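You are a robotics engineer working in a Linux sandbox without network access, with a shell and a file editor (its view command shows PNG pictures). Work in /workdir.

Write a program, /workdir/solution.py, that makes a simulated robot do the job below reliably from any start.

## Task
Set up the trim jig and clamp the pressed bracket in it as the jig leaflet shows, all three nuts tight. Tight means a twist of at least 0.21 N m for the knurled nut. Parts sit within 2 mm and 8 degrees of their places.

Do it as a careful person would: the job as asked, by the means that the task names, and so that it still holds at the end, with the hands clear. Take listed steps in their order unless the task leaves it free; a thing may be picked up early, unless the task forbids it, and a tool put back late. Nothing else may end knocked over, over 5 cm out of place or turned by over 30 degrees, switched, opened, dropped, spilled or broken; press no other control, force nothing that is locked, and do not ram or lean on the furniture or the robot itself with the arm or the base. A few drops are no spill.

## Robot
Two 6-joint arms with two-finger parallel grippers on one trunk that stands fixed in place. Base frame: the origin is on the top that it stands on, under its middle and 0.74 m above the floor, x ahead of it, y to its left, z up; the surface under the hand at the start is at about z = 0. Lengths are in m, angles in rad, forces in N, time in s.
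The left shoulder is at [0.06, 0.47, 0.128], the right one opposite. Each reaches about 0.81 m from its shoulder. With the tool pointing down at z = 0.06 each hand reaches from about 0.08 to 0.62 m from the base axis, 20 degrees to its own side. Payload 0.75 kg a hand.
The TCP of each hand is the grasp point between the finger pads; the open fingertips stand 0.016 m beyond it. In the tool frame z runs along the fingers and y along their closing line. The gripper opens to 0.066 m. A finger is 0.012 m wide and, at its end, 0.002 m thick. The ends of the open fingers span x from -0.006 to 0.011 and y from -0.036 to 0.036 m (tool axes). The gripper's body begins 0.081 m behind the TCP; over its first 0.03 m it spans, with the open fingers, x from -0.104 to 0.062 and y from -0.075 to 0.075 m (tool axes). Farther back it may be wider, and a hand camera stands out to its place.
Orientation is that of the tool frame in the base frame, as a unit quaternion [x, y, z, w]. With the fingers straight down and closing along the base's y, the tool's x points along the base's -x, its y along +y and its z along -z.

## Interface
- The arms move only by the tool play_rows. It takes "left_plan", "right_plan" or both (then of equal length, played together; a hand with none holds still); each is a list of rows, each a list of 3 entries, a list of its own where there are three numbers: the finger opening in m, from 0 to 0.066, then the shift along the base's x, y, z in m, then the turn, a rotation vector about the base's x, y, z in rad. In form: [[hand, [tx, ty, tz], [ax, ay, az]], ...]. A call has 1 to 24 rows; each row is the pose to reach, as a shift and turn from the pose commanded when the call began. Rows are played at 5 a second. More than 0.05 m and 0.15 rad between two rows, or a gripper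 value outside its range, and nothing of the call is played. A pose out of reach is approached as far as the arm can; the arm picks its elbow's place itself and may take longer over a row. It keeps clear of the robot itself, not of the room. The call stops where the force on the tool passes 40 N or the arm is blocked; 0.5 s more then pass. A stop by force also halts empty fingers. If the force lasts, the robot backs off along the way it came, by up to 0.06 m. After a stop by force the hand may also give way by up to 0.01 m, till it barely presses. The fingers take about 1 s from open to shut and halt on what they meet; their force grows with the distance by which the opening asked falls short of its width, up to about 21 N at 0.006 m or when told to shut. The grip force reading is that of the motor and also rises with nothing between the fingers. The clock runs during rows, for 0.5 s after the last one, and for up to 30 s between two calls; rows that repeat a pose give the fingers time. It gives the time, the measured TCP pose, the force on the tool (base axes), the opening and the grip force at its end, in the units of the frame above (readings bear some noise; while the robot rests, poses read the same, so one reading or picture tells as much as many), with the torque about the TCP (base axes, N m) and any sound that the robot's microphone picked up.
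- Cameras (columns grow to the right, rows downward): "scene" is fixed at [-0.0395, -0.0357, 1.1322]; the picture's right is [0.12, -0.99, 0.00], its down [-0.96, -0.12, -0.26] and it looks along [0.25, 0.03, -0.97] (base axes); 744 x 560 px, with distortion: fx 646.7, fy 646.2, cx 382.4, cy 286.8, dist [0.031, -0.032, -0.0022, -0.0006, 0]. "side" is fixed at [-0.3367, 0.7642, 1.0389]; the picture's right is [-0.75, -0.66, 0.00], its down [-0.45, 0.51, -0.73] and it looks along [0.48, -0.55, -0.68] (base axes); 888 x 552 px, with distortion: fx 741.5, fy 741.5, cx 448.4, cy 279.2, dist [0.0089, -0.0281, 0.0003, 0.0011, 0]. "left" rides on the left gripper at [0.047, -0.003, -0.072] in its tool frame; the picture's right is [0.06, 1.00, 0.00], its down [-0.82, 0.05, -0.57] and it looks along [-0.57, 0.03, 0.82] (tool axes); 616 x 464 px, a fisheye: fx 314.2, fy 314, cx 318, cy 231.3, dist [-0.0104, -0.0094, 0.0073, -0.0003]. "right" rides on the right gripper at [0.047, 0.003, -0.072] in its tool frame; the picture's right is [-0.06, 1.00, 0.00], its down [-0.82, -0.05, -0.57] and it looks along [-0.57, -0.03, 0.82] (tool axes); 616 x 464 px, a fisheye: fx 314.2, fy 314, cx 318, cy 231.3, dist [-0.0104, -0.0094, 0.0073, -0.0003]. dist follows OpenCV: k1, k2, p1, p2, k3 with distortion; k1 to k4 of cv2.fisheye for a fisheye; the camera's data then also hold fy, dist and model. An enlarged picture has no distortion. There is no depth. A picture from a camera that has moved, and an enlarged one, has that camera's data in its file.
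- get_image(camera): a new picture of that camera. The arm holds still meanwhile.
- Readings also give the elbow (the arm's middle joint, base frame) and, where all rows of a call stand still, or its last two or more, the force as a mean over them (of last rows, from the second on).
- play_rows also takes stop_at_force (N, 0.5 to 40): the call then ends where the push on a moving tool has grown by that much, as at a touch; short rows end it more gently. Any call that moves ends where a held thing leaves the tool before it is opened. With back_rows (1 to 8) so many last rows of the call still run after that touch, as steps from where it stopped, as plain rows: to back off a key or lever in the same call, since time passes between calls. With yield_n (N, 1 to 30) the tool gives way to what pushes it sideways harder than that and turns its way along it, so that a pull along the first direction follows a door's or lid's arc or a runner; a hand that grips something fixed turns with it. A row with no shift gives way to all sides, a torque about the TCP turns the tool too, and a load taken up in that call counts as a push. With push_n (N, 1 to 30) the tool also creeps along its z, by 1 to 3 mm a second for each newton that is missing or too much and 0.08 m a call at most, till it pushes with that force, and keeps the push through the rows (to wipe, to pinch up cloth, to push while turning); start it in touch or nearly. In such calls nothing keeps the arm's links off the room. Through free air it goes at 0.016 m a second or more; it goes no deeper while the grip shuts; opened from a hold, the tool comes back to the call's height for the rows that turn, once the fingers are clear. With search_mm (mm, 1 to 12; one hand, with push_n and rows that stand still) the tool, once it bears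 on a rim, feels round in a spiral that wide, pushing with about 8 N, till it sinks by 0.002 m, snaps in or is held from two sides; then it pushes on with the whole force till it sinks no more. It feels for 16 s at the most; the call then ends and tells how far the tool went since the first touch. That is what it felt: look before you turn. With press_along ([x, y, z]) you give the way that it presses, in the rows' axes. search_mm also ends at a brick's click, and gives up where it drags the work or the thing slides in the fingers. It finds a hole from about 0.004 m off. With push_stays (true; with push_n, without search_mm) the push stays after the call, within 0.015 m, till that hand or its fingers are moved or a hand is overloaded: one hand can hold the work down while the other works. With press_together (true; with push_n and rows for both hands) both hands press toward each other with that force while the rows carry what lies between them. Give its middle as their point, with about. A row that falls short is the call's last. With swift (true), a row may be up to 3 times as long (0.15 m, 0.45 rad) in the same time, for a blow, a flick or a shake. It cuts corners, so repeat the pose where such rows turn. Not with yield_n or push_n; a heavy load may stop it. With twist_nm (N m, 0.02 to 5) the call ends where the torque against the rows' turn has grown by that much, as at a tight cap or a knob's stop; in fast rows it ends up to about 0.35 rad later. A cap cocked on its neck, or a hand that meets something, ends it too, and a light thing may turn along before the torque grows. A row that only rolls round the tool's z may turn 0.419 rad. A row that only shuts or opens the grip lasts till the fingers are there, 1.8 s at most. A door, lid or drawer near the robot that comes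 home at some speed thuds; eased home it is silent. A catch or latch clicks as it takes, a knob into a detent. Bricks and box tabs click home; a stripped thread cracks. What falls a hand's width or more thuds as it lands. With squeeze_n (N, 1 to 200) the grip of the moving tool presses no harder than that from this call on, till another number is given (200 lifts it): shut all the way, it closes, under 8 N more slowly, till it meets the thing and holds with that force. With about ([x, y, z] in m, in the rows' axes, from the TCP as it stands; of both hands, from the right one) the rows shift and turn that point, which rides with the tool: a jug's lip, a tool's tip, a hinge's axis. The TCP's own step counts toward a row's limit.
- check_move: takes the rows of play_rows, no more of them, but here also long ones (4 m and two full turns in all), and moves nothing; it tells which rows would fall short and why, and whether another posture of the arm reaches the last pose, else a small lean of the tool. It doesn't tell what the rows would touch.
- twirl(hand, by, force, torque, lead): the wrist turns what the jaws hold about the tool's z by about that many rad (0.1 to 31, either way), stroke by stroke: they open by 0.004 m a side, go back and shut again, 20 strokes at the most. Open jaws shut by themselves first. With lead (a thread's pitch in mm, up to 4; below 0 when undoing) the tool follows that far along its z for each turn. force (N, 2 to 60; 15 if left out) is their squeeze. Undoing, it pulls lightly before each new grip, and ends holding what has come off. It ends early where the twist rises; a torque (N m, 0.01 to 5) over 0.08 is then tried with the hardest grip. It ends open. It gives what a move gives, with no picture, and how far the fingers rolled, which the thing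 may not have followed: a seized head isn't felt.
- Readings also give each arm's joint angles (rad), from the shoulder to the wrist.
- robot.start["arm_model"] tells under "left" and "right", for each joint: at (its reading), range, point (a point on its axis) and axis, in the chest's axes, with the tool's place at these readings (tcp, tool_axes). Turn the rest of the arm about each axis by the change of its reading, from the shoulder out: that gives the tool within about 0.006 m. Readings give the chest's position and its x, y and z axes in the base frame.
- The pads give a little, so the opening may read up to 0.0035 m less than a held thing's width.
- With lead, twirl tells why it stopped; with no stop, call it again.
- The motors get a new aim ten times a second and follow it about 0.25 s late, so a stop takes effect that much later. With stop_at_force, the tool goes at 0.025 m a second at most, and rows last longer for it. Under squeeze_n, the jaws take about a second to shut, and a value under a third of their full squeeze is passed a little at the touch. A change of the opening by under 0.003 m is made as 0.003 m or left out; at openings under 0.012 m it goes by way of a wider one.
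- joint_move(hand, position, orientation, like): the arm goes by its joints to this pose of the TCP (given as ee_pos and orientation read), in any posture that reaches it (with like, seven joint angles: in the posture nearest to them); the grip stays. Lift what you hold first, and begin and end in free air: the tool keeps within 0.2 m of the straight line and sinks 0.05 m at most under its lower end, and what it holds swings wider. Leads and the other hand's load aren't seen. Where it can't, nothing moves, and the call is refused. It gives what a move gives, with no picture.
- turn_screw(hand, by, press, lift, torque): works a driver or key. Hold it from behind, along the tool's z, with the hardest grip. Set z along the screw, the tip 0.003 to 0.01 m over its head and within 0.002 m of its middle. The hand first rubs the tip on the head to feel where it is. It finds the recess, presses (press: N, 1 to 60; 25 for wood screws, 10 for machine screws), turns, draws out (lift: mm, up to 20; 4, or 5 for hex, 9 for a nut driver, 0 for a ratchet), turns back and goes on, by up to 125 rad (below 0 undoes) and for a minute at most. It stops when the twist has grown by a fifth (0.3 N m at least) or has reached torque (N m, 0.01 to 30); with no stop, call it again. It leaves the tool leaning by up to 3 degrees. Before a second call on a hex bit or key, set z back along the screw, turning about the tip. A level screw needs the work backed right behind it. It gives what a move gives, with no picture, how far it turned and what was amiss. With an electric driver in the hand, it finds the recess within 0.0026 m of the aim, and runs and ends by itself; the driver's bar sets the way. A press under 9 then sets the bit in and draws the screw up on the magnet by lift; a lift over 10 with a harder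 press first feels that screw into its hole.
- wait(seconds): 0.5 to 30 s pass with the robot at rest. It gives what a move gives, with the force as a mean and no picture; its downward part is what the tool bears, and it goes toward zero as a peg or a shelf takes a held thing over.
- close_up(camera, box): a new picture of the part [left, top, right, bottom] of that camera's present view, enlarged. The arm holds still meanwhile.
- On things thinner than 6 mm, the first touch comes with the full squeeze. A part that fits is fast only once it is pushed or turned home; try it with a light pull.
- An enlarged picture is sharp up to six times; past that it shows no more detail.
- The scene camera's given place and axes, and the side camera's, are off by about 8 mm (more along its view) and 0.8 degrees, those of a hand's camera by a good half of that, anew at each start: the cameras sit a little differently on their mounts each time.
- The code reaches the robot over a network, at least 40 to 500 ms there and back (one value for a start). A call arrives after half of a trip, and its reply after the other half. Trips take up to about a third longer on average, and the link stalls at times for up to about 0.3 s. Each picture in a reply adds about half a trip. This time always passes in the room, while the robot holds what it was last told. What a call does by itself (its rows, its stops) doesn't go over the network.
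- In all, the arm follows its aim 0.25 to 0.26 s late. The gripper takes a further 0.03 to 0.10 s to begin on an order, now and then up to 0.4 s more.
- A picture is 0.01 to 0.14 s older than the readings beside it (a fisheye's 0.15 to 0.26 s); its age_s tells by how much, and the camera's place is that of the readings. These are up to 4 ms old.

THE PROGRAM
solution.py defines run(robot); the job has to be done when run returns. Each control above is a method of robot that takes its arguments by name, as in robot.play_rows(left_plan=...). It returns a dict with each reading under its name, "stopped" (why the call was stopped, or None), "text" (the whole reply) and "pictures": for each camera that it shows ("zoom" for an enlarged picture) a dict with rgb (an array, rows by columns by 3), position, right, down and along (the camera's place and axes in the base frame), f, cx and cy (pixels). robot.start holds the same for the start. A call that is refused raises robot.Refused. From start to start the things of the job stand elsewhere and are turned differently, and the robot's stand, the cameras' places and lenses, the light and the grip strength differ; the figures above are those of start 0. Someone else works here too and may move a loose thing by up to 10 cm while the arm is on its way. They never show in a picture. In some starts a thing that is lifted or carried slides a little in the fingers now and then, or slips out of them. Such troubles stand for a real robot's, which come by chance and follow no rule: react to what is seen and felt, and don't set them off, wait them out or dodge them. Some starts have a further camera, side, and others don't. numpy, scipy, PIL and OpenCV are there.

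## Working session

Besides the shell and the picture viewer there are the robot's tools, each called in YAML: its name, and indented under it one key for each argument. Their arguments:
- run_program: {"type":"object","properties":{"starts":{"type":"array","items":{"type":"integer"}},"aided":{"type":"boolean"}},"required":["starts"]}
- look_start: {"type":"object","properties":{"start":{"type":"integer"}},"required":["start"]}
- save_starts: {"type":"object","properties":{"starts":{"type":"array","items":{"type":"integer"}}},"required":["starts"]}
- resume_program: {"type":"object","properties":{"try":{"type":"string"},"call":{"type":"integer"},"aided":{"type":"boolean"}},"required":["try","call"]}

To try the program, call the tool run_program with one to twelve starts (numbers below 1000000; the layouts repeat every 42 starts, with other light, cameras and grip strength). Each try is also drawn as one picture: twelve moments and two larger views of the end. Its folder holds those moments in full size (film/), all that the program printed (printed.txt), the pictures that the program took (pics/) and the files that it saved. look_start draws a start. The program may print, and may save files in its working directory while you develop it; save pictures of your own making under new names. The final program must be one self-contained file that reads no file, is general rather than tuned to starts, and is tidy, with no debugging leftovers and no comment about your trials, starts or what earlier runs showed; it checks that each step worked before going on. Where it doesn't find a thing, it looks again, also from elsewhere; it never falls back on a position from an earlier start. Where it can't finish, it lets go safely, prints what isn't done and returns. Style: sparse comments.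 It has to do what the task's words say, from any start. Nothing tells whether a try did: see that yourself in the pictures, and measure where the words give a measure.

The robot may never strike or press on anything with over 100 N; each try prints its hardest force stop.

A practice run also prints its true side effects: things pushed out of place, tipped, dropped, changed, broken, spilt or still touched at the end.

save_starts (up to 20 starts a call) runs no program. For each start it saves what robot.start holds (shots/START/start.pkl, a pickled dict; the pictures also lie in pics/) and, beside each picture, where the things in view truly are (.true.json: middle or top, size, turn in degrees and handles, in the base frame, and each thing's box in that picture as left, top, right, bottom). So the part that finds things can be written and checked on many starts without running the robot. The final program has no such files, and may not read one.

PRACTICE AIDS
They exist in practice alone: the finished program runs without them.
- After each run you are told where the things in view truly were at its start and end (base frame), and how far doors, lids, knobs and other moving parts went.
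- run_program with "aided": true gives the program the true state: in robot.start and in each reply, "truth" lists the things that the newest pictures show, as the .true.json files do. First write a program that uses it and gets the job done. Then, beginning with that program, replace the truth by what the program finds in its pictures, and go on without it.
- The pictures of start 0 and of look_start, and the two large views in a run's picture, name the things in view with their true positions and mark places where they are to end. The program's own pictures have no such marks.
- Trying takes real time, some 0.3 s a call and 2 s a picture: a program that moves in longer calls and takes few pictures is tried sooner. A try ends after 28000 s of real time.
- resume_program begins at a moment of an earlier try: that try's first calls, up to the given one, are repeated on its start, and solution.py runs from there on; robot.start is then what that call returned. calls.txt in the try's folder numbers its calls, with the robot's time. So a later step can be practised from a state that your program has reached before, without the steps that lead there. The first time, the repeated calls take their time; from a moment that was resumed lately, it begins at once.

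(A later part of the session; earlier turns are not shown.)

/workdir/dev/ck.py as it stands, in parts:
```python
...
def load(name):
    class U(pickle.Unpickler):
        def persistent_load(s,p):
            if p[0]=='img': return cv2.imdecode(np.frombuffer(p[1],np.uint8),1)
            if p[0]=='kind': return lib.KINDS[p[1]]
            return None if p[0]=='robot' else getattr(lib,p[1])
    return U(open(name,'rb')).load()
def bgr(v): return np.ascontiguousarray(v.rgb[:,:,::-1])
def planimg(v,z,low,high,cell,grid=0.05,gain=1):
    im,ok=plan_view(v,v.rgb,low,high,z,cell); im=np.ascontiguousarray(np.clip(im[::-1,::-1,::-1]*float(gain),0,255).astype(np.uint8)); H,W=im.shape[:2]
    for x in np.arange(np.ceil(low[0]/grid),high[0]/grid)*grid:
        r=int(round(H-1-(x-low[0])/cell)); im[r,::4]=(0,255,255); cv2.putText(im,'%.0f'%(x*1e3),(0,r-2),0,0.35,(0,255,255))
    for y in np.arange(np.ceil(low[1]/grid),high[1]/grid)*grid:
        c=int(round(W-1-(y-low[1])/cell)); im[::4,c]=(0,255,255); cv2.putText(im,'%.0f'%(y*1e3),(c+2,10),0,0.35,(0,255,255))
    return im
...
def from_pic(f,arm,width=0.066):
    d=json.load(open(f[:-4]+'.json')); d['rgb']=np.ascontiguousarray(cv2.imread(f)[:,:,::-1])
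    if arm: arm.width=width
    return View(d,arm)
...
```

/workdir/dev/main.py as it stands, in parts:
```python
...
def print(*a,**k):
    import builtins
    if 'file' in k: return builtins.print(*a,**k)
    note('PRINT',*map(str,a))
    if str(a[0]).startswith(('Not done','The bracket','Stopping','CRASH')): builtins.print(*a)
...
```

```bash
cd /workdir; cat src/4*.py
```

```text
# ---------------------------------------------------------------- the room, and moving in it

FAR = 0.025
TABLE = np.array([(-0.38, -0.592), (0.385, 0.58)])  # from the plate's middle; walls stand at the right and beyond


def shell(low, high, step):
    """Points on the faces of a box."""
    grid = np.stack(np.meshgrid(*(np.linspace(a, b, int(np.ceil((b - a) / step)) + 1) for a, b in zip(low, high))), -1)
    grid = grid.reshape(-1, len(low))
    return grid[(np.isclose(grid, low) | np.isclose(grid, high)).any(1)]


def finger_points():
    points = []
    for z in np.array([16, 13, 10, 6, 1, -5, -12, -20, -29, -39, -50, -62, -74]) * MM:
        x0, x1, y0, y1 = (np.interp(z, FINGER[:, 0], column) for column in FINGER.T[1:])
        step = 3.5 * MM + (16 * MM - z) / 9
        points.append(np.c_[(ring := shell((x0, y0), (x1, y1), step)), np.full(len(ring), z)])
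    return np.vstack(points)


FINGER_POINTS = finger_points()
BODY_POINTS = np.vstack([shell((-36, -75, -108), (36, 75, -78), 15), shell((-110, -26, -138), (-36, 26, -93), 15),
                         shell((36, -18, -95), (63, 18, -71), 13)]) * MM


def hand_points(opening):
    """Points on the hand in the tool frame, and the room that each needs beyond what a fingertip needs."""
    finger = FINGER_POINTS + Y * opening / 2
    points = np.vstack([finger, finger * (1, -1, 1), BODY_POINTS])
    return points, np.clip(-0.07 * points[:, 2], 0, 6 * MM)


class Part:
    def __init__(self, kind, T):
        self.kind, self.T, self.seat = kind, T, None
        self.snug, self.twists = False, []

    @property
    def middle(self):
        return apply(self.T, self.kind.shape.middle)


class World:
    """What is known to stand where."""

    def __init__(self, arms):
        self.robot_body = [(MAST, pose())] + [(SHOULDER, pose(arm.base * (1, 1, 0))) for arm in arms]
        self.fixtures = {PLATE: np.eye(4)}
        self.parts = []

    @property
    def plate(self):
        return self.fixtures[PLATE]

    @property
    def table(self):
        return self.plate[:2, 3] + TABLE

    def loose(self, kind=None):
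        return [part for part in self.parts if part.seat is None and kind in (None, part.kind)]

    def missing(self, kind):
        return len(kind.seats) - sum(part.kind is kind for part in self.parts)

    def knows(self, part):
        """Whether the part lies within a known one, or is a known one seen a little off."""
        return any(other.kind.shape.distance(apply(inv(other.T), [part.middle]))[0] < MM
                   or (other.kind is part.kind and np.linalg.norm(other.middle - part.middle) < 9 * MM)
                   for other in self.parts)

    def free_seats(self, kind):
        taken = [part.seat for part in self.parts if part.kind is kind]
        return {i: self.plate @ T for i, T in enumerate(kind.seats) if i not in taken}

    def note_seat(self, part):
        """Notes in which seat the part sits, if in any. A nut counts as seated once it is on its stud."""
        kind, part.seat = part.kind, None
        marks = kind.shape.box * (0, 0, 1) if kind.round else kind.skin
        for i, seat in self.free_seats(kind).items():
            for T in seat @ kind.symmetries[::24 if kind.round else 1]:
                off = apply(part.T, marks) - apply(T, marks)
                rise = off[:, 2] - (np.clip(off[0, 2], 0, kind.short) if kind is NUTS else 0)
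                if np.linalg.norm(off[:, :2], axis=1).max() < 2.8 * MM and np.abs(rise - 0.4 * MM).max() < 2 * MM:
                    part.seat, part.T = i, shifted(seat, (off[0, 2] - rise[0]) * Z)
                    return

    def without(self, *parts):
        world = copy(self)
        world.parts = [other for other in self.parts if other not in parts]
        return world

    def things(self, *without):
        return (self.robot_body + list(self.fixtures.items())
                + [(part.kind.shape, part.T) for part in self.parts if part not in without])

    def gaps(self, P, *without):
        """Distance from each point to the nearest thing, cut off at FAR."""
        (_, right), (beyond, _) = self.table
        gap = np.minimum(np.minimum(P[..., 2], FAR), np.minimum(P[..., 1] - right, beyond - P[..., 0]))
        low, high = (f(P.reshape(-1, 3), 0) for f in (np.min, np.max))
        for shape, T in self.things(*without):
            middle, half = apply(T, shape.middle), np.abs(T[:3, :3]) @ (shape.box[1] - shape.middle) + FAR
            if (middle + half < low).any() or (middle - half > high).any():
                continue
            near = P[..., 2] < middle[2] + half[2]
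            for k in (0, 1):
                near &= np.abs(P[..., k] - middle[k]) < half[k]
            if near.any():
                gap[near] = np.minimum(gap[near], shape.distance(apply(inv(T), P[near]), FAR))
        return gap

    def room(self, arm, q, opening, *without, load=None):
        """The least clearance of the arm, and of points that it carries, at each set of joint angles."""
        upper, fore, tool = arm.links(np.atleast_2d(q))
        points, need = hand_points(opening)
        if load is not None:
            points, need = np.vstack([points, load]), np.r_[need, np.zeros(len(load))]
        P = points @ np.swapaxes(tool[:, :3, :3], 1, 2) + tool[:, None, :3, 3]
        gap = np.minimum(self.gaps(P, *without), SHOULDER_GUARD.distance(P - arm.base * (1, 1, 0), FAR))
        gap = np.where(gap < FAR, gap - need, FAR).min(1)
        links = np.concatenate([T[:, None, :3, 3] + T[:, None, :3, 2] * along[:, None] for T, along in
                                ((tool, np.linspace(-0.13, -0.22, 5)), (fore, np.linspace(0, FOREARM, 11)),
                                 (upper, np.array([UPPER])))], 1)
        ball = np.vstack([np.eye(3), -np.eye(3)]) * 0.03
        wide = self.gaps(links[:, :, None] + ball, *without).min((1, 2))
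        return np.minimum(gap, np.where(wide < FAR, wide - 0.012, FAR))


def resampled(path):
    """Joint angles along a path of waypoints, close enough together to check for collisions."""
    out = []
    for a, b in zip(path, path[1:]):
        sweep = np.abs(b - a) @ np.array([0.55, 0.55, 0.45, 0.25, 0.25, 0.12])
        out.append(np.linspace(a, b, int(sweep / 0.015) + 2))
    return np.vstack(out)


def raised(arm, q, rise):
    """Joint angles with the hand higher up, and drawn in where the reach asks for it."""
    T = arm.fk(q)
    inward = unit((arm.base - T[:3, 3]) * (1, 1, 0))
    options, margin = arm.ik(shifted(T, rise * Z + np.linspace(0, rise, 6)[:, None] * inward))
    return options[(margin > 0).argmax()] if (margin > 0).any() else None


def route(world, arm, start, goal, opening, *without, load=None):
    """Waypoints from start to goal with the most room, or None."""
    ends = world.room(arm, np.array([start, goal]), opening, *without, load=load)
    high = lambda q: np.r_[q[0], arm.ik(pose(arm.base * (1, 1, 0) + (0.27, 0, 0.26), DOWN))[0][1:5], q[5]]
    best = (-np.inf, None)
    for level, home in ((0, 0), (0.11, 0), (0.14, 0), (0.18, 0), (0.23, 0), (0.18, 1), (0.23, 1)):
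        a, b = (raised(arm, q, max(level - arm.fk(q)[2, 3], 0)) if level else q for q in (start, goal))
        if a is None or b is None:
            continue
        path = [start, a] + [high(a), high(b)] * home + [b, goal]
        points = resampled(path)
        tcp = arm.fk(points)[:, :3, 3]
        wanted = np.minimum(0.018, np.minimum(*(end + 0.25 * np.linalg.norm(tcp - tcp[i], axis=1) - 3 * MM
                                                for end, i in zip(ends, (0, -1)))))
        room = world.room(arm, points, opening, *without, load=load)
        spare = (room - wanted).min()
        if spare > best[0] and room.min() > min(ends.min(), 4 * MM) - 2 * MM:
            best = spare, [q for q, before in zip(path[1:], path) if np.abs(q - before).max() > 1e-3] or [goal]
        if best[0] >= 0:
            break
    return best[1]


def view_poses(arm, point, distance, steepness, headings):
    """Tool poses from which the camera sees the point, clear of the fingers, from these directions."""
    R = spin(2, headings) @ spin(1, steepness + 0.38 - np.pi / 2) @ DOWN
    sight = spin(2, headings) @ np.array([np.cos(steepness), 0, -np.sin(steepness)])
    return pose(point - distance * sight - R @ arm.mount[:3, 3], R)
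# ---------------------------------------------------------------- the kinds of parts

class Hold:
    """A way to hold a part: the pads' point (tool x, z) lies on the part's point; all in mm and degrees."""

    def __init__(self, point, pad, pitch, width, cost=0.0, frame=np.eye(3), final=True):
        R = frame @ spin(1, -np.radians(pitch)) @ DOWN
        self.G = pose((np.array(point) - R @ (pad[0], 0, pad[1])) * MM, R)
        self.width, self.cost, self.final = width * MM, cost, final

    def at(self, G):
        hold = copy(self)
        hold.G = G
        return hold


PITCHES = (0, 15, -15, 28, -28, 40, -40, 50, -50, 62, -62, 76, -76, 90, -90, 110, -110, 130, -130, 155, -155, 180)
END_ON = (-15, -28, -40)  # the camera looks along the part and sees its lean poorly
ENDWISE = spin(0, np.pi / 2)


def peg_holds(width, length, heights):
    holds = [Hold((0, 0, height), pad, pitch, width, cost + extra + 0.2 * (pitch in END_ON), final=abs(pitch) < 65)
             for height, cost in heights for pad, extra in (((3.5, 7), 0), ((4.5, 10.5), 0.08)) for pitch in PITCHES]
    holds += [Hold((0, 0, 6), (4.5, 12.5), pitch, 11.8, 0.9, final=False) for pitch in (90, -90, 70, -70, 110, -110)]
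    if length < 50:
        holds.append(Hold((0, 0, length / 2), (4, 9), 0, length, 0.8, ENDWISE, False))
    return holds


def bar_holds(points, pad, width, frame):
    return [Hold(point, pad, pitch, width, cost + abs(pitch) / 150, frame @ spin(2, yaw))
            for point, cost in points for yaw in (0, np.pi) for pitch in PITCHES[:7]]


class Kind:
    """A kind of part. Its seats are given in the plate's frame. It slides into them over the depth, is let go
    short of them by so much, and then falls by so much (all in mm)."""

    def __init__(self, name, shape, colour, mass, seats, depth, holds, flips=False, short=0, fall=0):
        self.name, self.shape, self.colour, self.mass = name, shape, colour, mass
        self.seats = [at(*seat[:3]) @ flat(0, 0, np.radians(seat[3]) if seat[3:] else 0) for seat in seats]
        self.depth, self.short, self.fall, self.holds = depth * MM, short * MM, fall * MM, holds
        self.round = isinstance(shape.solids[0][0], Turned)
        self.symmetries = pose(R=spin(2, np.arange(24 if self.round else 1) * np.pi / 12))
        if flips:
            over = pose(shape.middle * (0, 0, 2), spin(0, np.pi))
            self.symmetries = np.concatenate([self.symmetries, over @ self.symmetries])
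        step = max(shape.radius / 25, 0.8 * MM)
        grid = np.stack(np.meshgrid(*(np.arange(a + step / 2, b, step) for a, b in shape.box.T)), -1).reshape(-1, 3)
        self.body = grid[shape.distance(grid) < 0]
        self.centre = self.body.mean(0) * ((0, 0, 1) if self.round else 1)
        lines = shape.edges(X)[:, :3]
        if self.round:
            lines = np.vstack([lines @ spin(2, a) for a in np.arange(4) * np.pi / 4])
        self.skin = lines[np.unique(np.floor(lines / (4 * MM)), axis=0, return_index=True)[1]]


RESTS = Kind('rest button', REST, 'black', 0.07, [(32, 0, 6), (-32, 96, 6), (-32, -96, 6)], 12,
             peg_holds(22, 32, [(24.5, 0), (28, 0.2), (20, 0.1)]))
PINS = Kind('locating pin', PIN, 'brass', 0.08, [(32, 96, 6), (32, -96, 6)], 12,
            peg_holds(22, 46, [(24.5, 0), (28, 0.2), (20, 0.1)]))
HEELS = Kind('heel post', HEEL, 'blue', 0.07, [(96, 0, 6), (-96, 96, 6), (-96, -96, 6)], 12,
             peg_holds(22, 40, [(26, 0), (30, 0.2), (20, 0.1)]))
GUIDES = Kind('guide post', GUIDE, 'red', 0.06, [(0, 128, 6), (0, -128, 6)], 12,
              peg_holds(20.7, 72, [(38, 0), (50, 0.1), (26, 0.1)]))
BRACKETS = Kind('bracket', BRACKET, 'grey', 0.25, [(0, 0, 38)], 14,
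                bar_holds([((0, 0, 18), 0), ((0, 20, 18), 0.5), ((0, -20, 18), 0.5)], (3.5, 7), 40, spin(2, np.pi / 2)))
STRAPS = Kind('strap', STRAP, 'grey', 0.06, [(x, y, 41, 180 * (x > 0)) for x, y in STUDS], 25.7,
              bar_holds([((-5, 0, 5), 0), ((-20, 0, 5), 0.3), ((10, 0, 5), 0.3)], (4.5, 12.5), 24, np.eye(3)), True)
WASHERS = Kind('washer', WASHER, 'grey', 0.01, [(x, y, 51) for x, y in STUDS], 15.7,
               [Hold((0, 0, 2), (4.5, z), pitch, 24, cost + abs(pitch) / 150)
                for z, cost in ((11, 0), (14.7, 0.4)) for pitch in PITCHES[:7]], True, short=3, fall=3)
NUTS = Kind('nut', NUT, 'brass', 0.04, [(x, y, 55) for x, y in STUDS], 11.7,
            [Hold((0, 0, 11.5 if abs(pitch) < 120 else 8.5), pad, pitch, 27.5, cost, final=abs(pitch) < 65)
             for pad, cost in (((3.5, 7), 0), ((4.5, 11), 0.08)) for pitch in PITCHES]
            + [Hold((0, 0, 8.5), (4, 9), 0, 17, 0.8, ENDWISE, False)], short=7.4)
PEGS = [RESTS, PINS, HEELS, GUIDES]
ORDER = PEGS + [BRACKETS, STRAPS, WASHERS, NUTS]
# ---------------------------------------------------------------- finding things

PATCH_CELL = 1.5 * MM


def pooled(views, P, values):
    """The mean over the views of values(view, pixels) at a grid of points; near, steep views count most."""
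    total, weights = 0, np.full(P.shape[:2], 0.05, np.float32)
    for view in views:
        d = P - view.eye
        distance = np.linalg.norm(d, axis=2)
        near = distance < 0.5
        if not near.any():
            continue
        uv = view.project(P).astype(np.float32)
        weight = sample(free_pixels(view), uv) * view.inside(uv) * ramp(distance, 0.5, 0.3) * d[..., 2] ** 2 / distance ** 2
        weight = weight.astype(np.float32)
        total, weights = total + values(view, uv) * weight[..., None], weights + weight
    return total / weights[..., None], weights


def peaks(score, floor, apart):
    """Indices of the local maxima above a floor, best first."""
    found = np.argwhere((score >= grey_dilation(score, (apart,) * score.ndim)) & (score > floor))
    return found[np.argsort(-score[tuple(found.T)])]


def coloured_spots(views, world, colours, low, high):
    """For each colour, the places at which most views see it, no higher above level ground than its parts reach."""
    cell, levels = 4 * MM, np.array([11, 19, 27, 35, 43, 53, 64, 76]) * MM
    heights = np.array([max(kind.shape.box[1, 2] for kind in ORDER if kind.colour == colour) for colour in colours])
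    votes, ground = [], 0.0
    for z in levels:
        P = level_grid(low, high, z, cell)
        gaps = world.gaps(P)
        ground = np.where((gaps < 12 * MM) & (world.gaps(P + 8 * MM * Z) > gaps + 6 * MM), z - levels[0], ground)
        vote, weight = pooled(views, P, lambda view, uv: np.dstack([colouredness(view, c, uv) for c in colours]))
        vote[((gaps < 6 * MM) | (weight < 0.5))[..., None] | (z - ground[..., None] > heights)] = -1
        votes.append(np.atleast_3d(cv2.GaussianBlur(vote, (0, 0), 1.0)))
< truncated lines 294-395 >
...]].argmax()], z)
            for ij in peaks(scores.max(0), 0.05, 7)[:count]]


def best_fit(shape, guesses, views, doubt, things=()):
    """The best of the fits from several guesses, and its support."""
    fits = [fit(shape, T, nearest_views(views, apply(T, shape.middle), 6), doubt, things) for T in guesses]
    return max(fits, key=lambda f: f[1], default=(None, 0.0))


def levelled(kind, T, world):
    """The pose with the part exactly upright or lying on its support, if it nearly is."""
    tilt = np.degrees(angle(T[:3, 2], Z))
    lying = kind.round and kind is not WASHERS and abs(tilt - 90) < 7
    if not (lying or min(tilt, 180 - tilt) < (9 if kind.colour != 'grey' else 2)):
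        return T
    R = frame_along(T[:3, 2] * ((1, 1, 0) if lying else Z), T[:3, 0])
    level = pose(apply(T, kind.centre) - R @ kind.centre, R)
    P = apply(level, kind.skin)
    rises = np.arange(-5, 5, 0.25) * MM
    gaps = world.gaps(P + rises[:, None, None] * Z)
    beside = gaps[-1] < 2 * MM
    free = gaps[:, ~beside].min(1, initial=1) > 0
    if free[0] or not free[-1]:
        return T
    borne = P[~beside & (gaps[free.argmax()] < 0.8 * MM)]
    if kind.round and not lying and np.hypot(*(borne.mean(0) - apply(level, kind.centre))[:2]) > 6 * MM:
        return T
    return shifted(level, (rises[free.argmax()] - 0.1 * MM) * Z)


def astray(kind, T, world):
    """By how much the part would float or sink in."""
    return max(abs(world.gaps(apply(T, kind.skin)).min()) - 1.5 * MM, 0)


def recognise(kinds, colour, p, views, world):
    """Which of the round kinds lies at p and how: (merit, kind, pose). A merit over 1 is a sure find."""
    things = world.things()
    views = nearest_views(views, p, 7, things)
    if len(views) < 2:
        return 0.0, None, None
    trials = {kind: silhouette_poses(kind, colour, p, views, things) for kind in kinds}
    most = max(evidence.max() for _, evidence, _ in trials.values())
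    found = [(0.0, None, None)]
    for kind, (poses, evidence, share) in trials.items():
        gap = np.array([world.gaps(apply(T, kind.skin)).min() for T in poses])
        promise = evidence / max(most, 1e-9) - 20 * np.maximum(np.abs(gap) - 3 * MM, 0)
        promise[[0, -1]] += 0.1, 0.1 * (kind in (RESTS, NUTS))
        chosen = []
        for i in np.argsort(-promise):
            if promise[i] < max(promise.max() - 0.15, 0.6) or share[i] < 0.15 or len(chosen) == 5:
                break
            if any(angle(poses[i, :3, 2], poses[j, :3, 2]) < 0.6 for j in chosen):
                continue
            chosen.append(i)
            lean = 0.03 if i in (0, len(poses) - 1) else 0.2
            T, found_edges = fit(kind.shape, poses[i], views[:5], [2 * MM] * 3 + [lean] * 3, things)
            T = levelled(kind, T, world)
            found.append((found_edges + 0.5 * evidence[i] / most + 0.3 * min(share[i], 0.7) - 40 * astray(kind, T, world)
                          + 0.04 * (T[2, 2] > 0.9999), kind, T))
            if i == 0 and found[-1][0] > 1.25:
                break
    return max(found, key=lambda f: f[0])


def find_round_parts(kinds, views, world, low, high):
    """Pegs and nuts, as (merit, kind, pose)."""
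    colours = sorted({kind.colour for kind in kinds})
    found = []
    for colour, spots in coloured_spots(views, world, colours, low, high).items():
        alike = [kind for kind in ORDER if kind.colour == colour]
        for p in spots:
            if not any(kind.shape.distance(apply(inv(T), p[None]))[0] < 4 * MM for merit, kind, T in found if merit > 1):
                merit, kind, T = recognise(alike, colour, p, views, world)
                if kind:
                    trials, centre = [(merit, kind, T)], apply(T, kind.centre)
                    if merit > 0.95 and np.abs(centre - p).max() > 8 * MM:
                        trials.append(recognise(alike, colour, centre, views, world))
                    if merit < 1.3 and colour == 'black':
                        trials.append(recognise(alike, 'jet', p, views, world))
                    found.append(max(trials, key=lambda f: f[0]))
    return found


def find_leaflet(views, near):
    """The leaflet's pose and its support: first by its foot, then by its sides."""
    guesses = [near @ flat(x * MM, 0, yaw) for x in range(-35, 26, 10) for yaw in (-0.04, 0.04)]
    foot, _ = max((fit(LEAFLET_FOOT, T, views, [4 * MM] + [1e-4] * 4 + [0.03]) for T in guesses), key=lambda f: f[1])
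    slid = max((foot @ at(0, y) for y in range(-110, 111, 2)), key=lambda T: support(LEAFLET_RIM, T, views))
    return fit(LEAFLET_RIM, slid, views, [2 * MM, 2 * MM, 1e-4, 1e-4, 1e-4, 0.01])


def find_fixtures(views, world):
    """Adds the leaflet, the rack, and the tray with its parts."""
    plate, sliding = world.plate, [2 * MM, 2 * MM, 1e-4, 1e-4, 1e-4, 0.02]
    yaws = yaw_of(plate) + np.radians(np.arange(-30, 31, 3))
    T, found_edges = find_leaflet(views, world.fixtures[LEAFLET_RANGE])
    if found_edges > 0.45:
        world.fixtures[LEAFLET] = T
        del world.fixtures[LEAFLET_RANGE]
    for shape, corners in ((RACK, ((-0.2, 0.13), (0.2, 0.45))), (FULL_TRAY, ((-0.25, -0.58), (0.3, -0.1)))):
        T, found_edges = best_fit(shape, level_poses(shape, views, *(plate[:2, 3] + corners), 0, yaws, 2), views, sliding)
        if found_edges > 0.3:
            world.fixtures[TRAY if shape is FULL_TRAY else shape] = T
    if TRAY in world.fixtures:
        world.parts += [Part(STRAPS if shape is STRAP else WASHERS, world.fixtures[TRAY] @ T) for shape, T in TRAY_PLACES]


def strange_edges(view, world, blur):
    """Strength and direction (as a doubled angle) of the edges that are not those of known things or the leaflet's print."""
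    gx, gy = (cv2.Sobel(view.smooth(), cv2.CV_32F, *order, scale=0.25) for order in ((1, 0), (0, 1)))
    step = np.sqrt((gx * gx + gy * gy).sum(2)) + 1e-6
    ridge = np.maximum(step - grey_opening(step, (7, 7)) - view.grain(), 0)
    strength = ridge / (ridge + 3 * view.grain()) * (step / grey_dilation(step, (3, 3))) ** 4 * free_pixels(view)
    if LEAFLET in world.fixtures:
        for x, y in product(range(0, 142, 8), range(-200, 201, 20)):
            corners = np.array([(x + a, y + b, 1.83 * (x + a)) for a, b in oblong(5, 11)]) * MM
            uv = view.project(apply(world.fixtures[LEAFLET], corners))
            if view.inside(uv).any():
                cv2.fillConvexPoly(strength, uv.round().astype(np.int32), 0)
    things = world.things()
    for probes in (probes for thing in things if (probes := Probes(view, *thing, MM, things)).count):
        for uv, along in zip(probes.uv, probes.normal[:, ::-1] * (1, -1) * 6 * MM * probes.scale[:, None]):
            cv2.line(strength, *np.round([uv - along, uv + along]).astype(int).tolist(), 0, 4)
    doubled = np.dstack([(gy * gy - gx * gx).sum(2), -2 * (gx * gy).sum(2)]) * (strength / step ** 2)[..., None]
    return cv2.GaussianBlur(doubled, (0, 0), blur) * np.float32(blur)


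class EdgeSpace:
    """Cells of space, each with a matrix M such that d M d tells how well the views agree on a strange edge along d."""

    CELL = 2.5 * MM

    def __init__(self, views, world, low, high):
        self.P = np.stack([level_grid(low, high, z, self.CELL).astype(np.float32) for z in np.arange(-1, 40) * self.CELL], 2)
        self.gaps = np.array([world.gaps(layer) for layer in self.P])
        self.M = np.zeros(self.P.shape + (3,), np.float32)
        for view in views:
            image = strange_edges(view, world, 0.5 * self.CELL * view.scale(self.P.mean((0, 1, 2))))
            for M, P, gaps in zip(self.M, self.P, self.gaps):
                uv, weight = view.project(P), ramp(gaps, MM, 3 * MM) / len(views)
                c, s = (sample(image, uv).transpose(2, 0, 1) * view.inside(uv) * weight)[..., None, None]
                b = unit(np.cross(P - view.eye, view.T[:3, 0]))
                a = unit(np.cross(b, P - view.eye))
                aa, ab, bb = (u[..., None] * v[..., None, :] for u, v in ((a, a), (a, b), (b, b)))
                M += c * (aa - bb) + s * (ab + ab.swapaxes(-1, -2))

    def cells(self, T, point):
        ijk = np.round((T[:, :3, :3] @ point + T[:, :3, 3] - self.P[0, 0, 0]) / self.CELL).astype(int)
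        return np.ravel_multi_index(ijk.T, self.gaps.shape, 'clip')

    def strongest(self, count):
        """Frames whose z axes lie on the strongest edges near the known things."""
        power = np.sqrt(np.einsum('...ij,...ij', self.M, self.M)) * (self.gaps < FAR)
        cells = tuple(peaks(power, 0, 3)[:count].T)
        return pose(self.P[cells], [frame_along(d) for d in np.linalg.eigh(self.M[cells])[1][..., -1]])

    def scores(self, kind, T):
        """How well the upper edges, both along and across, are seen at poses T; 0 where the part would not rest."""
        gap = np.min([self.gaps.flat[self.cells(T, point)] for point in kind.skin[::len(kind.skin) // 30]], 0)
        resting = (np.abs(gap) < 4.5 * MM) & (T[:, 2, 2] > -0.2)
        edges, sums, T = top_edges(kind.shape), np.zeros((2, len(T))), T[resting]
        for edge in edges[::len(edges) // 70 + 1]:
            d, M = T[:, :3, :3] @ edge[3:], self.M.reshape(-1, 3, 3)[self.cells(T, edge[:3])]
            sums[int(abs(edge[3]) > 0.9), resting] += np.einsum('ni,nij,nj->n', d, M, d)
        return np.maximum(sums, 0).prod(0)


def tumbled_poses(kind, views, world, low, high, count=6):
    """The likeliest poses at any tilt: the part's edges are laid on edges in space, and the best trials are bred."""
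    space, rng = EdgeSpace(views, world, low, high), np.random.default_rng(0)
    seeds, edges = space.strongest(800), top_edges(kind.shape)
    on_edge = inv(pose(np.tile(edges[:, :3], (2, 1)), [frame_along(d) for d in np.vstack([edges[:, 3:], -edges[:, 3:]])]))
    T = np.zeros((0, 4, 4))
    for n in [100000] * 5:
        T = np.concatenate([T, rng.choice(seeds, n) @ pose(R=spin(2, rng.uniform(0, 2 * np.pi, n))) @ rng.choice(on_edge, n)])
        T = T[np.argsort(-space.scores(kind, T))[:400]]
    for spread in np.geomspace(4 * MM, MM, 10):
        x = rng.normal(0, spread, (30 * len(T), 6)) * (rng.random((30 * len(T), 6)) < 0.4)
        x[:len(T)] = 0
        trials = np.tile(T, (30, 1, 1)) @ pose(x[:, :3], turn(x[:, 3:] * (2, 1, 1) / kind.shape.radius))
        T = trials.reshape(30, -1, 4, 4)[space.scores(kind, trials).reshape(30, -1).argmax(0), np.arange(len(T))]
    best = []
    for A in T[np.argsort(-space.scores(kind, T))]:
        if len(best) < count and all(np.abs(apply(A, kind.skin) - apply(B, kind.skin)).max() > 10 * MM for B in best):
            best.append(A)
    return best


def overhang(kind, T, world):
    """How far the part's centre of mass would lie beyond what bears it."""
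    P = apply(T, kind.skin)
    gaps = world.gaps(P)
    borne = P[gaps < max(gaps.min(), 0) + 2.5 * MM] - apply(T, kind.centre)
    return max((borne @ spin(2, np.arange(16) * np.pi / 8)[..., 0].T).min(0).max(), 0)


def discount(shape, T, views, things, known):
    """What to take off a fit's support where little of the shape shows, or its edges are those of known things."""
    borrowed, count = 0.0, 1e-3
    for view in nearest_views(views, apply(T, shape.middle), 6):
        if view not in known:
            known[view] = [p for p in (Probes(view, *thing, MM, things) for thing in things) if p.count]
        probes = Probes(view, shape, T, MM, things)
        if probes.count:
            shared = np.zeros(probes.count, bool)
            for other in known[view]:
                d = probes.uv[:, None] - other.uv
                shared |= ((np.abs((d * other.normal).sum(2)) < 1.5) & (np.linalg.norm(d, axis=2) < 6 * MM * other.scale)
                           & (np.abs(probes.normal @ other.normal.T) > 0.96)).any(1)
            borrowed, count = borrowed + np.maximum(probes.support(T) - 0.3, 0)[shared].sum(), count + probes.count
    return borrowed / count + max(0.3 * np.sqrt(len(shape.edges(Z)) / count) - 0.2, 0)


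def find_flat_parts(kind, views, world, low, high, tumbled):
    """Brackets, straps or washers, as (merit, kind, pose)."""
    shape, things, found, known = kind.shape, world.things(), [], {}
    yaws = np.radians([0] if kind.round else np.arange(0, 180, 2.5) if kind is BRACKETS else np.arange(0, 360, 6))
    guesses = tumbled_poses(kind, views, world, low, high) if tumbled else []
    heights = np.array([0, 9, 19, 28, 38, 50] if kind is BRACKETS else [0, 4, 9, 15, 19, 26, 34, 41, 51, 59, 67]) * MM
    postures = [(shape, pose(), z) for z in heights]
    if tumbled and kind is STRAPS:
        postures += [(STRAP_ON_EDGE, ON_EDGE, z * MM) for z in (0, 4, 15, 18, 41)]
    for posed, posture, z in postures:
        levels = [T @ posture for T in level_poses(posed, views, low, high, z, yaws, 20)]
        levels = [T for T in levels if np.mean(world.gaps(apply(T, kind.body[::37])) < 0) < 0.3][:4]
        guesses += [T for T in levels if abs(world.gaps(apply(T, kind.skin)).min()) < 5 * MM]
    for T in guesses:
        T, found_edges = best_fit(shape, [T], views, [2 * MM] * 3 + [3 * MM / shape.radius] * 3, things)
        T = levelled(kind, right_way_round(kind, T, views, things), world)
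        merit = 0.7 + found_edges - 40 * astray(kind, T, world) - min(10 * overhang(kind, T, world), 0.12)
        flush = np.mean(world.gaps(apply(T, top_edges(shape)[:, :3])) < 1.2 * MM)
        if merit > 0.85 and flush < 0.4:
            found.append((merit - discount(shape, T, views, things, known), kind, T))
    return found


def find_parts(kinds, views, world, low=-np.inf, high=np.inf, tumbled=False):
    """Parts of these kinds that the world does not know yet, as (merit, kind, pose), best first."""
    low, high = np.maximum(low, world.table[0]), np.minimum(high, world.table[1])
    coloured = [kind for kind in kinds if kind.colour != 'grey']
    found = find_round_parts(coloured, views, world, low, high) if coloured else []
    found += [f for kind in kinds if kind not in coloured for f in find_flat_parts(kind, views, world, low, high, tumbled)]
    found.sort(key=lambda f: -f[0])
    middles = np.array([apply(T, kind.centre) for _, kind, T in found])
    return [f for i, f in enumerate(found) if (np.linalg.norm(middles[:i] - middles[i], axis=1) > 5 * MM).all()]


def right_way_round(kind, T, views, things):
    """The pose, or the reverse one if that is clearly seen better: brackets and lying guides look much alike both ways."""
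    near = [view for view in views if view.scale(T[:3, 3]) > 700]
    if kind is BRACKETS:
        turned = T @ flat(0, 0, np.pi)
        return turned if support(PIN_HOLES, turned, near) > support(PIN_HOLES, T, near) + 0.15 else T
    if kind is GUIDES and abs(T[2, 2]) < 0.7:
        turned, found_edges = fit(GUIDE, T @ pose(2 * GUIDE.middle, spin(0, np.pi)), near, [MM] * 3 + [0.03] * 3, things)
        note('reverse', found_edges, support(GUIDE, T, near, things))
        return turned if found_edges > support(GUIDE, T, near, things) + 0.03 else T
    return T
```

```bash
cd /workdir; sed -n 36,150p src/45_find.py; cat dev/ck.py | head -80
```

```text
        ground = np.where((gaps < 12 * MM) & (world.gaps(P + 8 * MM * Z) > gaps + 6 * MM), z - levels[0], ground)
        vote, weight = pooled(views, P, lambda view, uv: np.dstack([colouredness(view, c, uv) for c in colours]))
        vote[((gaps < 6 * MM) | (weight < 0.5))[..., None] | (z - ground[..., None] > heights)] = -1
        votes.append(np.atleast_3d(cv2.GaussianBlur(vote, (0, 0), 1.0)))
    votes = np.array(votes)
    return {colour: [np.r_[low + cell * ij, levels[votes[:, ij[0], ij[1], k].argmax()]]
                     for ij in peaks(votes[..., k].max(0), -0.25, 5)[:12]] for k, colour in enumerate(colours)}


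def nearest_views(views, p, count, things=()):
    """The views that see the place best."""
    around = p + np.vstack([np.eye(3), -np.eye(3)[:2]]) * 0.012
    worth = [np.sqrt(view.scale(p)) * visible(view, around, things).mean() ** 2
             if view.inside(view.project(p), 8) and np.linalg.norm(p - view.eye) < 0.5 else 0 for view in views]
    return [views[i] for i in np.argsort(worth)[::-1][:count] if worth[i] > 0.3 * max(worth)]


def blind_spots(views, world):
    """The middles of the patches of table that the views show poorly, the largest first."""
    P, things = level_grid(*world.table, 0.012, 0.03).reshape(-1, 3), world.things()
    seen = sum(visible(view, P, things) & (np.linalg.norm(P - view.eye, axis=1) < 0.36) for view in views)
    P = P[(seen < 3) & (world.gaps(P) > 0.01)]
    while len(P):
        near = np.linalg.norm(P[:, None] - P, axis=2) < 0.14
        patch = near[near.sum(1).argmax()]
        yield P[patch].mean(0)
        P = P[~patch]


@cache
def silhouette(kind, degrees):
    """The kind's silhouette when its axis leans by that much from the line of sight, toward the columns."""
    half = int(kind.shape.radius * 1.2 / PATCH_CELL) + 1
    uv = ((kind.body - kind.centre) @ spin(1, np.radians(degrees)).T)[:, :2] / PATCH_CELL + half
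    fine = np.zeros((3 * (2 * half + 1),) * 2, np.uint8)
    fine[tuple(np.round(uv[:, ::-1] * 3 + 1).astype(int).T)] = 1
    fine = cv2.morphologyEx(fine, cv2.MORPH_CLOSE, disc(5))
    return cv2.resize(fine.astype(np.float32), (2 * half + 1,) * 2, interpolation=cv2.INTER_AREA)


def directions():
    rings = [(0, 1), (15, 6), (30, 12), (45, 18), (60, 20), (75, 24), (90, 24), (108, 20), (126, 16), (145, 10), (180, 1)]
    return np.array([spin(2, 2 * np.pi * k / n) @ spin(1, np.radians(tilt)) @ Z for tilt, n in rings for k in range(n)])


def silhouette_poses(kind, colour, p, views, things):
    """For each direction of a round part's axis, its best pose near p and the share of its colour found there."""
    size, slack = silhouette(kind, 0).shape[0], 12
    line = (np.arange(size + 2 * slack) - size // 2 - slack) * PATCH_CELL
    shifts = np.stack(np.meshgrid(*[np.arange(-5, 6) * 2 * MM] * 3), -1).reshape(-1, 3)
    axes = directions()
    scores, areas = np.zeros((len(axes), len(shifts))), np.zeros(len(axes))
    for view in views:
        R = frame_along(p - view.eye)
        P = p + line[None, :, None] * R[:, 0] + line[:, None, None] * R[:, 1]
        before = P[::3, ::3] - R[:, 2] * 0.008
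        seen = (visible(view, before.reshape(-1, 3), things) | (before[..., 2].ravel() < 0)).reshape(before.shape[:2])
        seen = cv2.resize(seen.astype(np.float32), P.shape[:2])
        patch = colouredness(view, colour, view.project(P))
        patch = np.where(patch > 0, patch, patch * (0.3 + 0.7 * seen)) * view.inside(view.project(P))
        places = (shifts @ R[:, :2] / PATCH_CELL + slack)[None]
        windows = sliding_window_view(patch.astype(np.float32), (size, size)).reshape(-1, size * size)
        masks = np.array([cv2.warpAffine(silhouette(kind, int(np.round(np.degrees(np.arccos(np.clip(z, -1, 1))) / 6) * 6)),
                                         cv2.getRotationMatrix2D((size // 2,) * 2, -np.degrees(np.arctan2(y, x)), 1),
                                         (size, size)).ravel() for x, y, z in axes @ R])
        scores += [sample(match.reshape(2 * slack + 1, -1), places)[0] for match in masks @ windows.T]
        areas += masks.sum(1)
    R = np.array([frame_along(axis) for axis in axes])
    return pose(p + shifts[scores.argmax(1)] - R @ kind.centre, R), scores.max(1) / len(views), scores.max(1) / areas


def edge_field(views, low, high, z, cell):
    """Strength and direction (as a doubled angle) of the edges that the views agree on at the level z."""
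    def doubled(view, uv):
        image = sample(view.smooth(), uv)
        gx, gy = (cv2.Sobel(image, cv2.CV_32F, *order, scale=0.25) for order in ((0, 1), (1, 0)))
        power = (gx * gx + gy * gy).sum(2) + 0.01
        return np.dstack([(gy * gy - gx * gx).sum(2) / power, -2 * (gx * gy).sum(2) / power])

    return cv2.GaussianBlur(pooled(views, level_grid(low, high, z, cell), doubled)[0].astype(np.float32), (0, 0), 0.8)


@cache
def top_edges(shape):
    """The level edges that show from above."""
    edges = shape.edges(Z)
    edges = edges[(np.abs(edges[:, 5]) < 0.1) & (edges[:, 2] > 2 * MM)]
    return edges[shape.distance(edges[:, None, :3] + np.arange(1, 30, 2)[:, None] * MM * Z).min(1) > -0.2 * MM]


def level_poses(shape, views, low, high, z, yaws, count, cell=2 * MM):
    """The likeliest poses of a shape that lies level on the height z."""
    edges = top_edges(shape)
    groups = np.round(edges[:, 2] / (8 * MM))
    layers = [edges[groups == g] for g in np.unique(groups)]
    fields = [edge_field(views, low, high, z + layer[:, 2].mean(), cell) for layer in layers]
    half = int(np.linalg.norm(edges[:, :2], axis=1).max() / cell) + 2
    scores = np.zeros((len(yaws),) + fields[0].shape[:2], np.float32)
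    for score, yaw in zip(scores, yaws):
        for layer, field in zip(layers, fields):
            x, y, _, dx, dy, _ = moved(flat(0, 0, yaw), layer).T
            for k, part in enumerate((dx * dx - dy * dy, 2 * dx * dy)):
                kernel = np.zeros((2 * half + 1,) * 2, np.float32)
                np.add.at(kernel, (np.round(x / cell).astype(int) + half, np.round(y / cell).astype(int) + half), part)
                score += cv2.filter2D(field[..., k], -1, kernel / len(edges), borderType=cv2.BORDER_CONSTANT)
    return [flat(*(low + cell * ij), yaws[scores[:, ij[0], ij[1]].argmax()], z)
            for ij in peaks(scores.max(0), 0.05, 7)[:count]]


def best_fit(shape, guesses, views, doubt, things=()):
    """The best of the fits from several guesses, and its support."""
    fits = [fit(shape, T, nearest_views(views, apply(T, shape.middle), 6), doubt, things) for T in guesses]
    return max(fits, key=lambda f: f[1], default=(None, 0.0))


from lib import *
import lib, pickle
np.set_printoptions(precision=2,suppress=True,linewidth=170)
def load(name):
    class U(pickle.Unpickler):
        def persistent_load(s,p):
            if p[0]=='img': return cv2.imdecode(np.frombuffer(p[1],np.uint8),1)
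            if p[0]=='kind': return lib.KINDS[p[1]]
            return None if p[0]=='robot' else getattr(lib,p[1])
    return U(open(name,'rb')).load()
def bgr(v): return np.ascontiguousarray(v.rgb[:,:,::-1])
def planimg(v,z,low,high,cell,grid=0.05,gain=1):
    im,ok=plan_view(v,v.rgb,low,high,z,cell); im=np.ascontiguousarray(np.clip(im[::-1,::-1,::-1]*float(gain),0,255).astype(np.uint8)); H,W=im.shape[:2]
    for x in np.arange(np.ceil(low[0]/grid),high[0]/grid)*grid:
        r=int(round(H-1-(x-low[0])/cell)); im[r,::4]=(0,255,255); cv2.putText(im,'%.0f'%(x*1e3),(0,r-2),0,0.35,(0,255,255))
    for y in np.arange(np.ceil(low[1]/grid),high[1]/grid)*grid:
        c=int(round(W-1-(y-low[1])/cell)); im[::4,c]=(0,255,255); cv2.putText(im,'%.0f'%(y*1e3),(c+2,10),0,0.35,(0,255,255))
    return im
import json,glob
def from_pic(f,arm,width=0.066):
    d=json.load(open(f[:-4]+'.json')); d['rgb']=np.ascontiguousarray(cv2.imread(f)[:,:,::-1])
    if arm: arm.width=width
    return View(d,arm)
def draw(v,items,others=(),k=1.0,crop=None,im=None):
    im=bgr(v) if im is None else im
    if k!=1: im=cv2.resize(im,None,fx=k,fy=k,interpolation=cv2.INTER_CUBIC)
    for shape,T in items:
        p=Probes(v,shape,T,0.001,others)
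        if not p.count: continue
        for uv,n,s in zip(p.uv,p.normal,p.support(T)):
            c=((uv+0.5)*k-0.5)*16; t=n[::-1]*(1,-1)*24
            cv2.line(im,tuple((c-t).astype(int)),tuple((c+t).astype(int)),(0,255,0) if s>0.3 else (255,0,255),1,cv2.LINE_AA,4)
    if crop is not None:
        u=(v.project(crop[0])*k).astype(int); h=crop[1]; im=np.pad(im,((h,h),(h,h),(0,0))); u=np.clip(u,0,np.array(im.shape[1::-1])-2*h); im=im[u[1]:u[1]+2*h,u[0]:u[0]+2*h].copy()
    return im
from mont import mont
def frame_plan(v,T,z,low,high,cell,grid=10):
    xs,ys=(np.arange(a,b,cell) for a,b in zip(low,high))
    P=np.stack(np.broadcast_arrays(xs[None],ys[::-1,None],z),-1)*1e-3
    im=np.ascontiguousarray(sample(v.rgb,v.project(apply(T,P)))[:,:,::-1]); H,W=im.shape[:2]
    for x in np.arange(np.ceil(low[0]/grid),high[0]/grid)*grid:
        c=min(int(round((x-low[0])/cell)),W-1); im[::4,c]=(0,255,255); cv2.putText(im,'%.0f'%x,(c+2,H-3),0,0.35,(0,255,255))
    for y in np.arange(np.ceil(low[1]/grid),high[1]/grid)*grid:
        r=max(H-1-int(round((y-low[1])/cell)),0); im[r,::4]=(0,255,255); cv2.putText(im,'%.0f'%y,(2,r-2),0,0.35,(0,255,255))
    return im
def zooms(run):
    """call number -> zoom picture file"""
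    calls=[int(l.split()[0]) for l in open(run+'/calls.txt') if 'close_up' in l]
    fs=sorted(glob.glob(run+'/pics/*zoom.png'),key=lambda f:int(f.split('/')[-1].split('_')[0]))
    assert len(fs)==len(calls),(len(fs),len(calls))
    return dict(zip(calls,fs))
def save_state(name,o):
    class P(pickle.Pickler):
        def persistent_id(s,o):
            if type(o).__name__=="Kind" : return ("kind",o.name)
            if isinstance(o,Shape): return ("cls",[k for k,x in vars(lib).items() if x is o][0])
    with open(name,'wb') as f: P(f,4).dump(o)
def desc(s): 
    return '%s(%.0f,%.0f,%.0f t%.0f o%.0f)'%(s.arm.name[0],*s.tool[:3,3]/MM,np.degrees(angle(s.tool[:3,2],-Z)),s.opening/MM)
```

```bash
cd /workdir; python3 - <<'E'
import cv2,numpy as np,json
a=cv2.imread('start0/pics/000_scene.png'); b=cv2.imread('start0/pics/000_side.png'); c=cv2.imread('runs/058_start268/pics/135_left.png')
import glob
print(sorted(glob.glob('runs/058_start268/pics/00*')))
H=560
f=lambda im: cv2.resize(im,(int(im.shape[1]*H/im.shape[0]),H))
cv2.imwrite('v/a.png',np.hstack([f(cv2.imread(g)) for g in sorted(glob.glob('runs/058_start268/pics/00*scene.png'))[-1:]]+[f(b)]))
E
```

```text
['runs/058_start268/pics/000_left.json', 'runs/058_start268/pics/000_left.png', 'runs/058_start268/pics/000_right.json', 'runs/058_start268/pics/000_right.png', 'runs/058_start268/pics/000_scene.json', 'runs/058_start268/pics/000_scene.png', 'runs/058_start268/pics/000_side.json', 'runs/058_start268/pics/000_side.png', 'runs/058_start268/pics/003_scene.json', 'runs/058_start268/pics/003_scene.png', 'runs/058_start268/pics/005_left.json', 'runs/058_start268/pics/005_left.png', 'runs/058_start268/pics/008_left.json', 'runs/058_start268/pics/008_left.png']
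```

View /workdir/v/a.png

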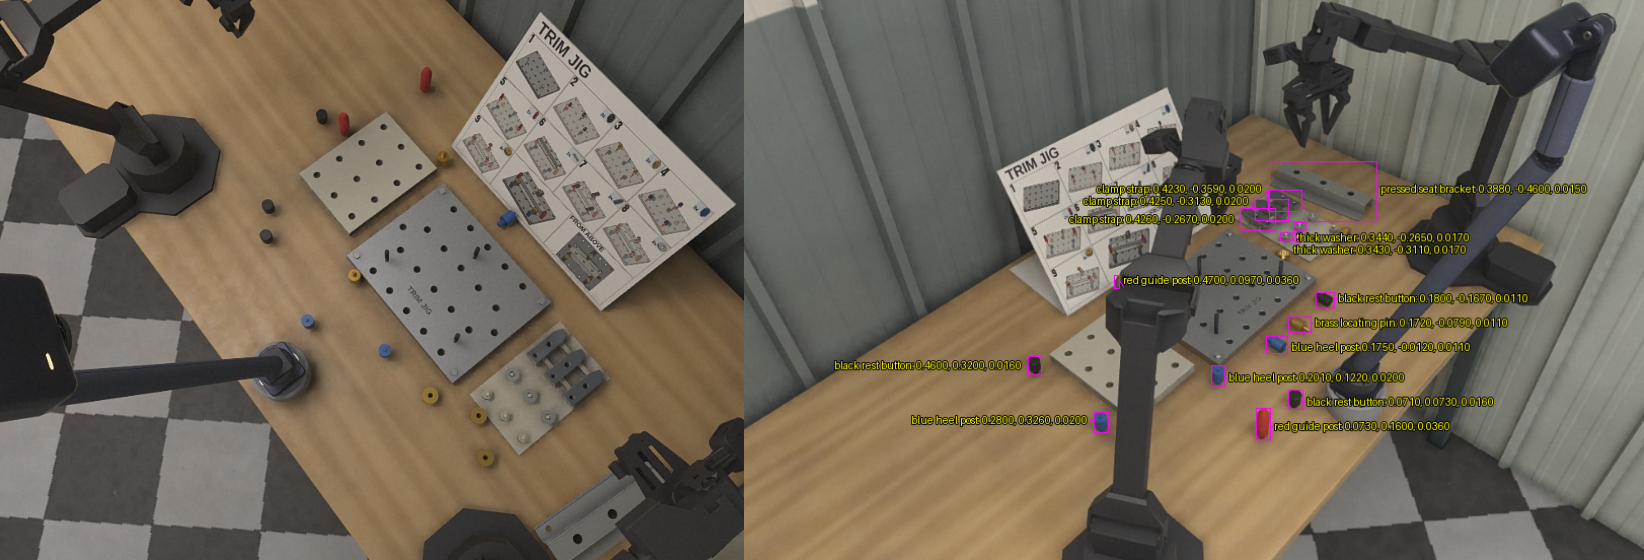

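```bash
cd /workdir/dev; cat > t40.py <<'E'
from ck import *
import glob,json
ims=[]
for run in ['058_start268','058_start271','058_start274','056_start260','056_start263','056_start265']:
    best=None
    for f in sorted(glob.glob('../runs/%s/pics/*_left.png'%run)):
        d=json.load(open(f[:-4]+'.json'))
        s=d['along'][1]
        if best is None or s>best[0]: best=(s,f)
    print(best)
    v=from_pic(best[1],None)
    ims.append(cv2.resize(bgr(v),(500,376)))
    if run.endswith('268'):
        pl=planimg(v,0,np.array([-0.3,0.2]),np.array([1.0,2.0]),0.003,grid=0.2)
cv2.imwrite('../v/a.png',np.vstack([np.hstack(ims[:3]),np.hstack(ims[3:]),np.pad(pl,((0,0),(0,1500-pl.shape[1]),(0,0)))]))
E
python3 t40.py; cat ../src/10_arm.py | sed -n 1,60p; grep -n "^LIFT\|^SHOULDER\|^MAST" -A3 ../src/*.py
```

```text
(0.6645, '../runs/058_start268/pics/298_left.png')
# ---------------------------------------------------------------- arms

UPPER, CRANK, FOREARM, HAND = 0.3, 0.0595, 0.3, 0.1998
Q_LOW = np.array([-2.6, -1.5, 0.50, -2.2, 0.22, -2.93])
Q_HIGH = np.array([2.6, 1.16, 2.85, 2.2, 2.10, 2.93])
OPEN, PAD_GIVE = 0.066, 1.6 * MM
SLIP = np.array([0.9, 1.5, 1.5, 2.2, 2.0, 1.5]) * MM
TRUST = np.array([0.7, 0.8, 0.7, 0.5, 0.5, 0.5])
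SUBSETS = (np.arange(1, 64)[:, None] >> np.arange(6) & 1).astype(bool)


class Arm:
    """One arm. Joint angles and poses are the calibrated ones; those of the robot's own model are called plain."""

    def __init__(self, robot, name):
        self.robot, self.name = robot, name
        start = robot.start
        model = start['arm_model'][name]
        chest = np.array(start['chest position'])
        self.base = np.array(model['point'][1]) + np.round(chest, 3)
        self.side = np.sign(self.base[1])
        self.signs = np.array([-1, 1, 1, -1, 1, -1.0]) if model['axis'][0][2] < 0 else np.ones(6)
        tool = pose(np.array(model['tcp']) + chest, np.array(model['tool_axes']).T)
        self.nominal_mount = inv(tool) @ given_pose(start['pictures'][name])
        self.nominal_mount[:3, :3] = Rotation.from_matrix(self.nominal_mount[:3, :3]).as_matrix()
        self.offsets, self.mount_error, self.stand = np.zeros(6), np.zeros(6), np.eye(4)
        self.opening = min(start[name + '_grip_width'], OPEN)
        self.load, self.drags, self.tints = 0.0, [0.05], None
        self.read(start)
        self.lose_track()

    def plain_links(self, q):
        """Frames of the upper arm, the forearm and the tool."""
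        R1 = spin(2, q[..., 0]) @ spin(1, q[..., 1])
        R2 = R1 @ spin(1, q[..., 2])
        R = R2 @ spin(2, q[..., 3]) @ spin(1, q[..., 4]) @ spin(2, q[..., 5])
        elbow = self.base + R1 @ np.array([CRANK, 0, UPPER])
        tcp = elbow + R2[..., 2] * FOREARM + R[..., 2] * HAND
        return pose(self.base, R1), pose(elbow, R2), pose(tcp, R)

    def links(self, q):
        return [self.stand @ T for T in self.plain_links(q)]

    def plain_fk(self, q):
        return self.plain_links(np.asarray(q))[2]

    def fk(self, q):
        return self.stand @ self.plain_fk(q)

    def ik(self, T):
        """Joint angles for pose(s) T, and their distance from the nearest limit."""
        return self.plain_ik(inv(self.stand) @ T)

    def plain_ik(self, T):
        R = T[..., :3, :3]
        w = T[..., :3, 3] - R[..., 2] * HAND - self.base
        upper, crank = np.hypot(UPPER, CRANK), np.arctan2(CRANK, UPPER)
        cos = ((w ** 2).sum(-1) - upper ** 2 - FOREARM ** 2) / (2 * upper * FOREARM)
        bend = np.arccos(np.clip(cos, -1, 1))
        q0 = np.arctan2(w[..., 1], w[..., 0])
../src/15_shapes.py:164:MAST = Shape([Turned([(50, 0), (50, 115)]), (Turned([(32, 0), (32, 500)]), pose((-0.004, 0, 0.09), spin(1, -0.33)))])
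../src/15_shapes.py:165:SHOULDER = Shape([Turned([(108, 0), (108, 14), (78, 14), (78, 80), (62, 80), (62, 160)]),
../src/15_shapes.py-166-                  (Slab(oblong(70, 55), 0, 65, 50), at(-140, 0))])
../src/15_shapes.py:167:SHOULDER_GUARD = Shape([(Slab(oblong(153, 99), 0, 77, 50), at(-49, 0)), Turned([(68, 0), (68, 165)])])
--
../src/50_plan.py:3:LIFT = 0.045
../src/50_plan.py-4-GAPES = (15 * MM, 7 * MM)
../src/50_plan.py-5-FINGERTIP = np.array([(x, 0, FINGER[-1, 0]) for x in FINGER[-1, 1:3]])
../src/50_plan.py-6-Traceback (most recent call last):
  File "/workdir/dev/t40.py", line 14, in <module>
    pl=planimg(v,0,np.array([-0.3,0.2]),np.array([1.0,2.0]),0.003,grid=0.2)
  File "/workdir/dev/ck.py", line 13, in planimg
    im,ok=plan_view(v,v.rgb,low,high,z,cell); im=np.ascontiguousarray(np.clip(im[::-1,::-1,::-1]*float(gain),0,255).astype(np.uint8)); H,W=im.shape[:2]
          ^^^^^^^^^
NameError: name 'plan_view' is not defined
```

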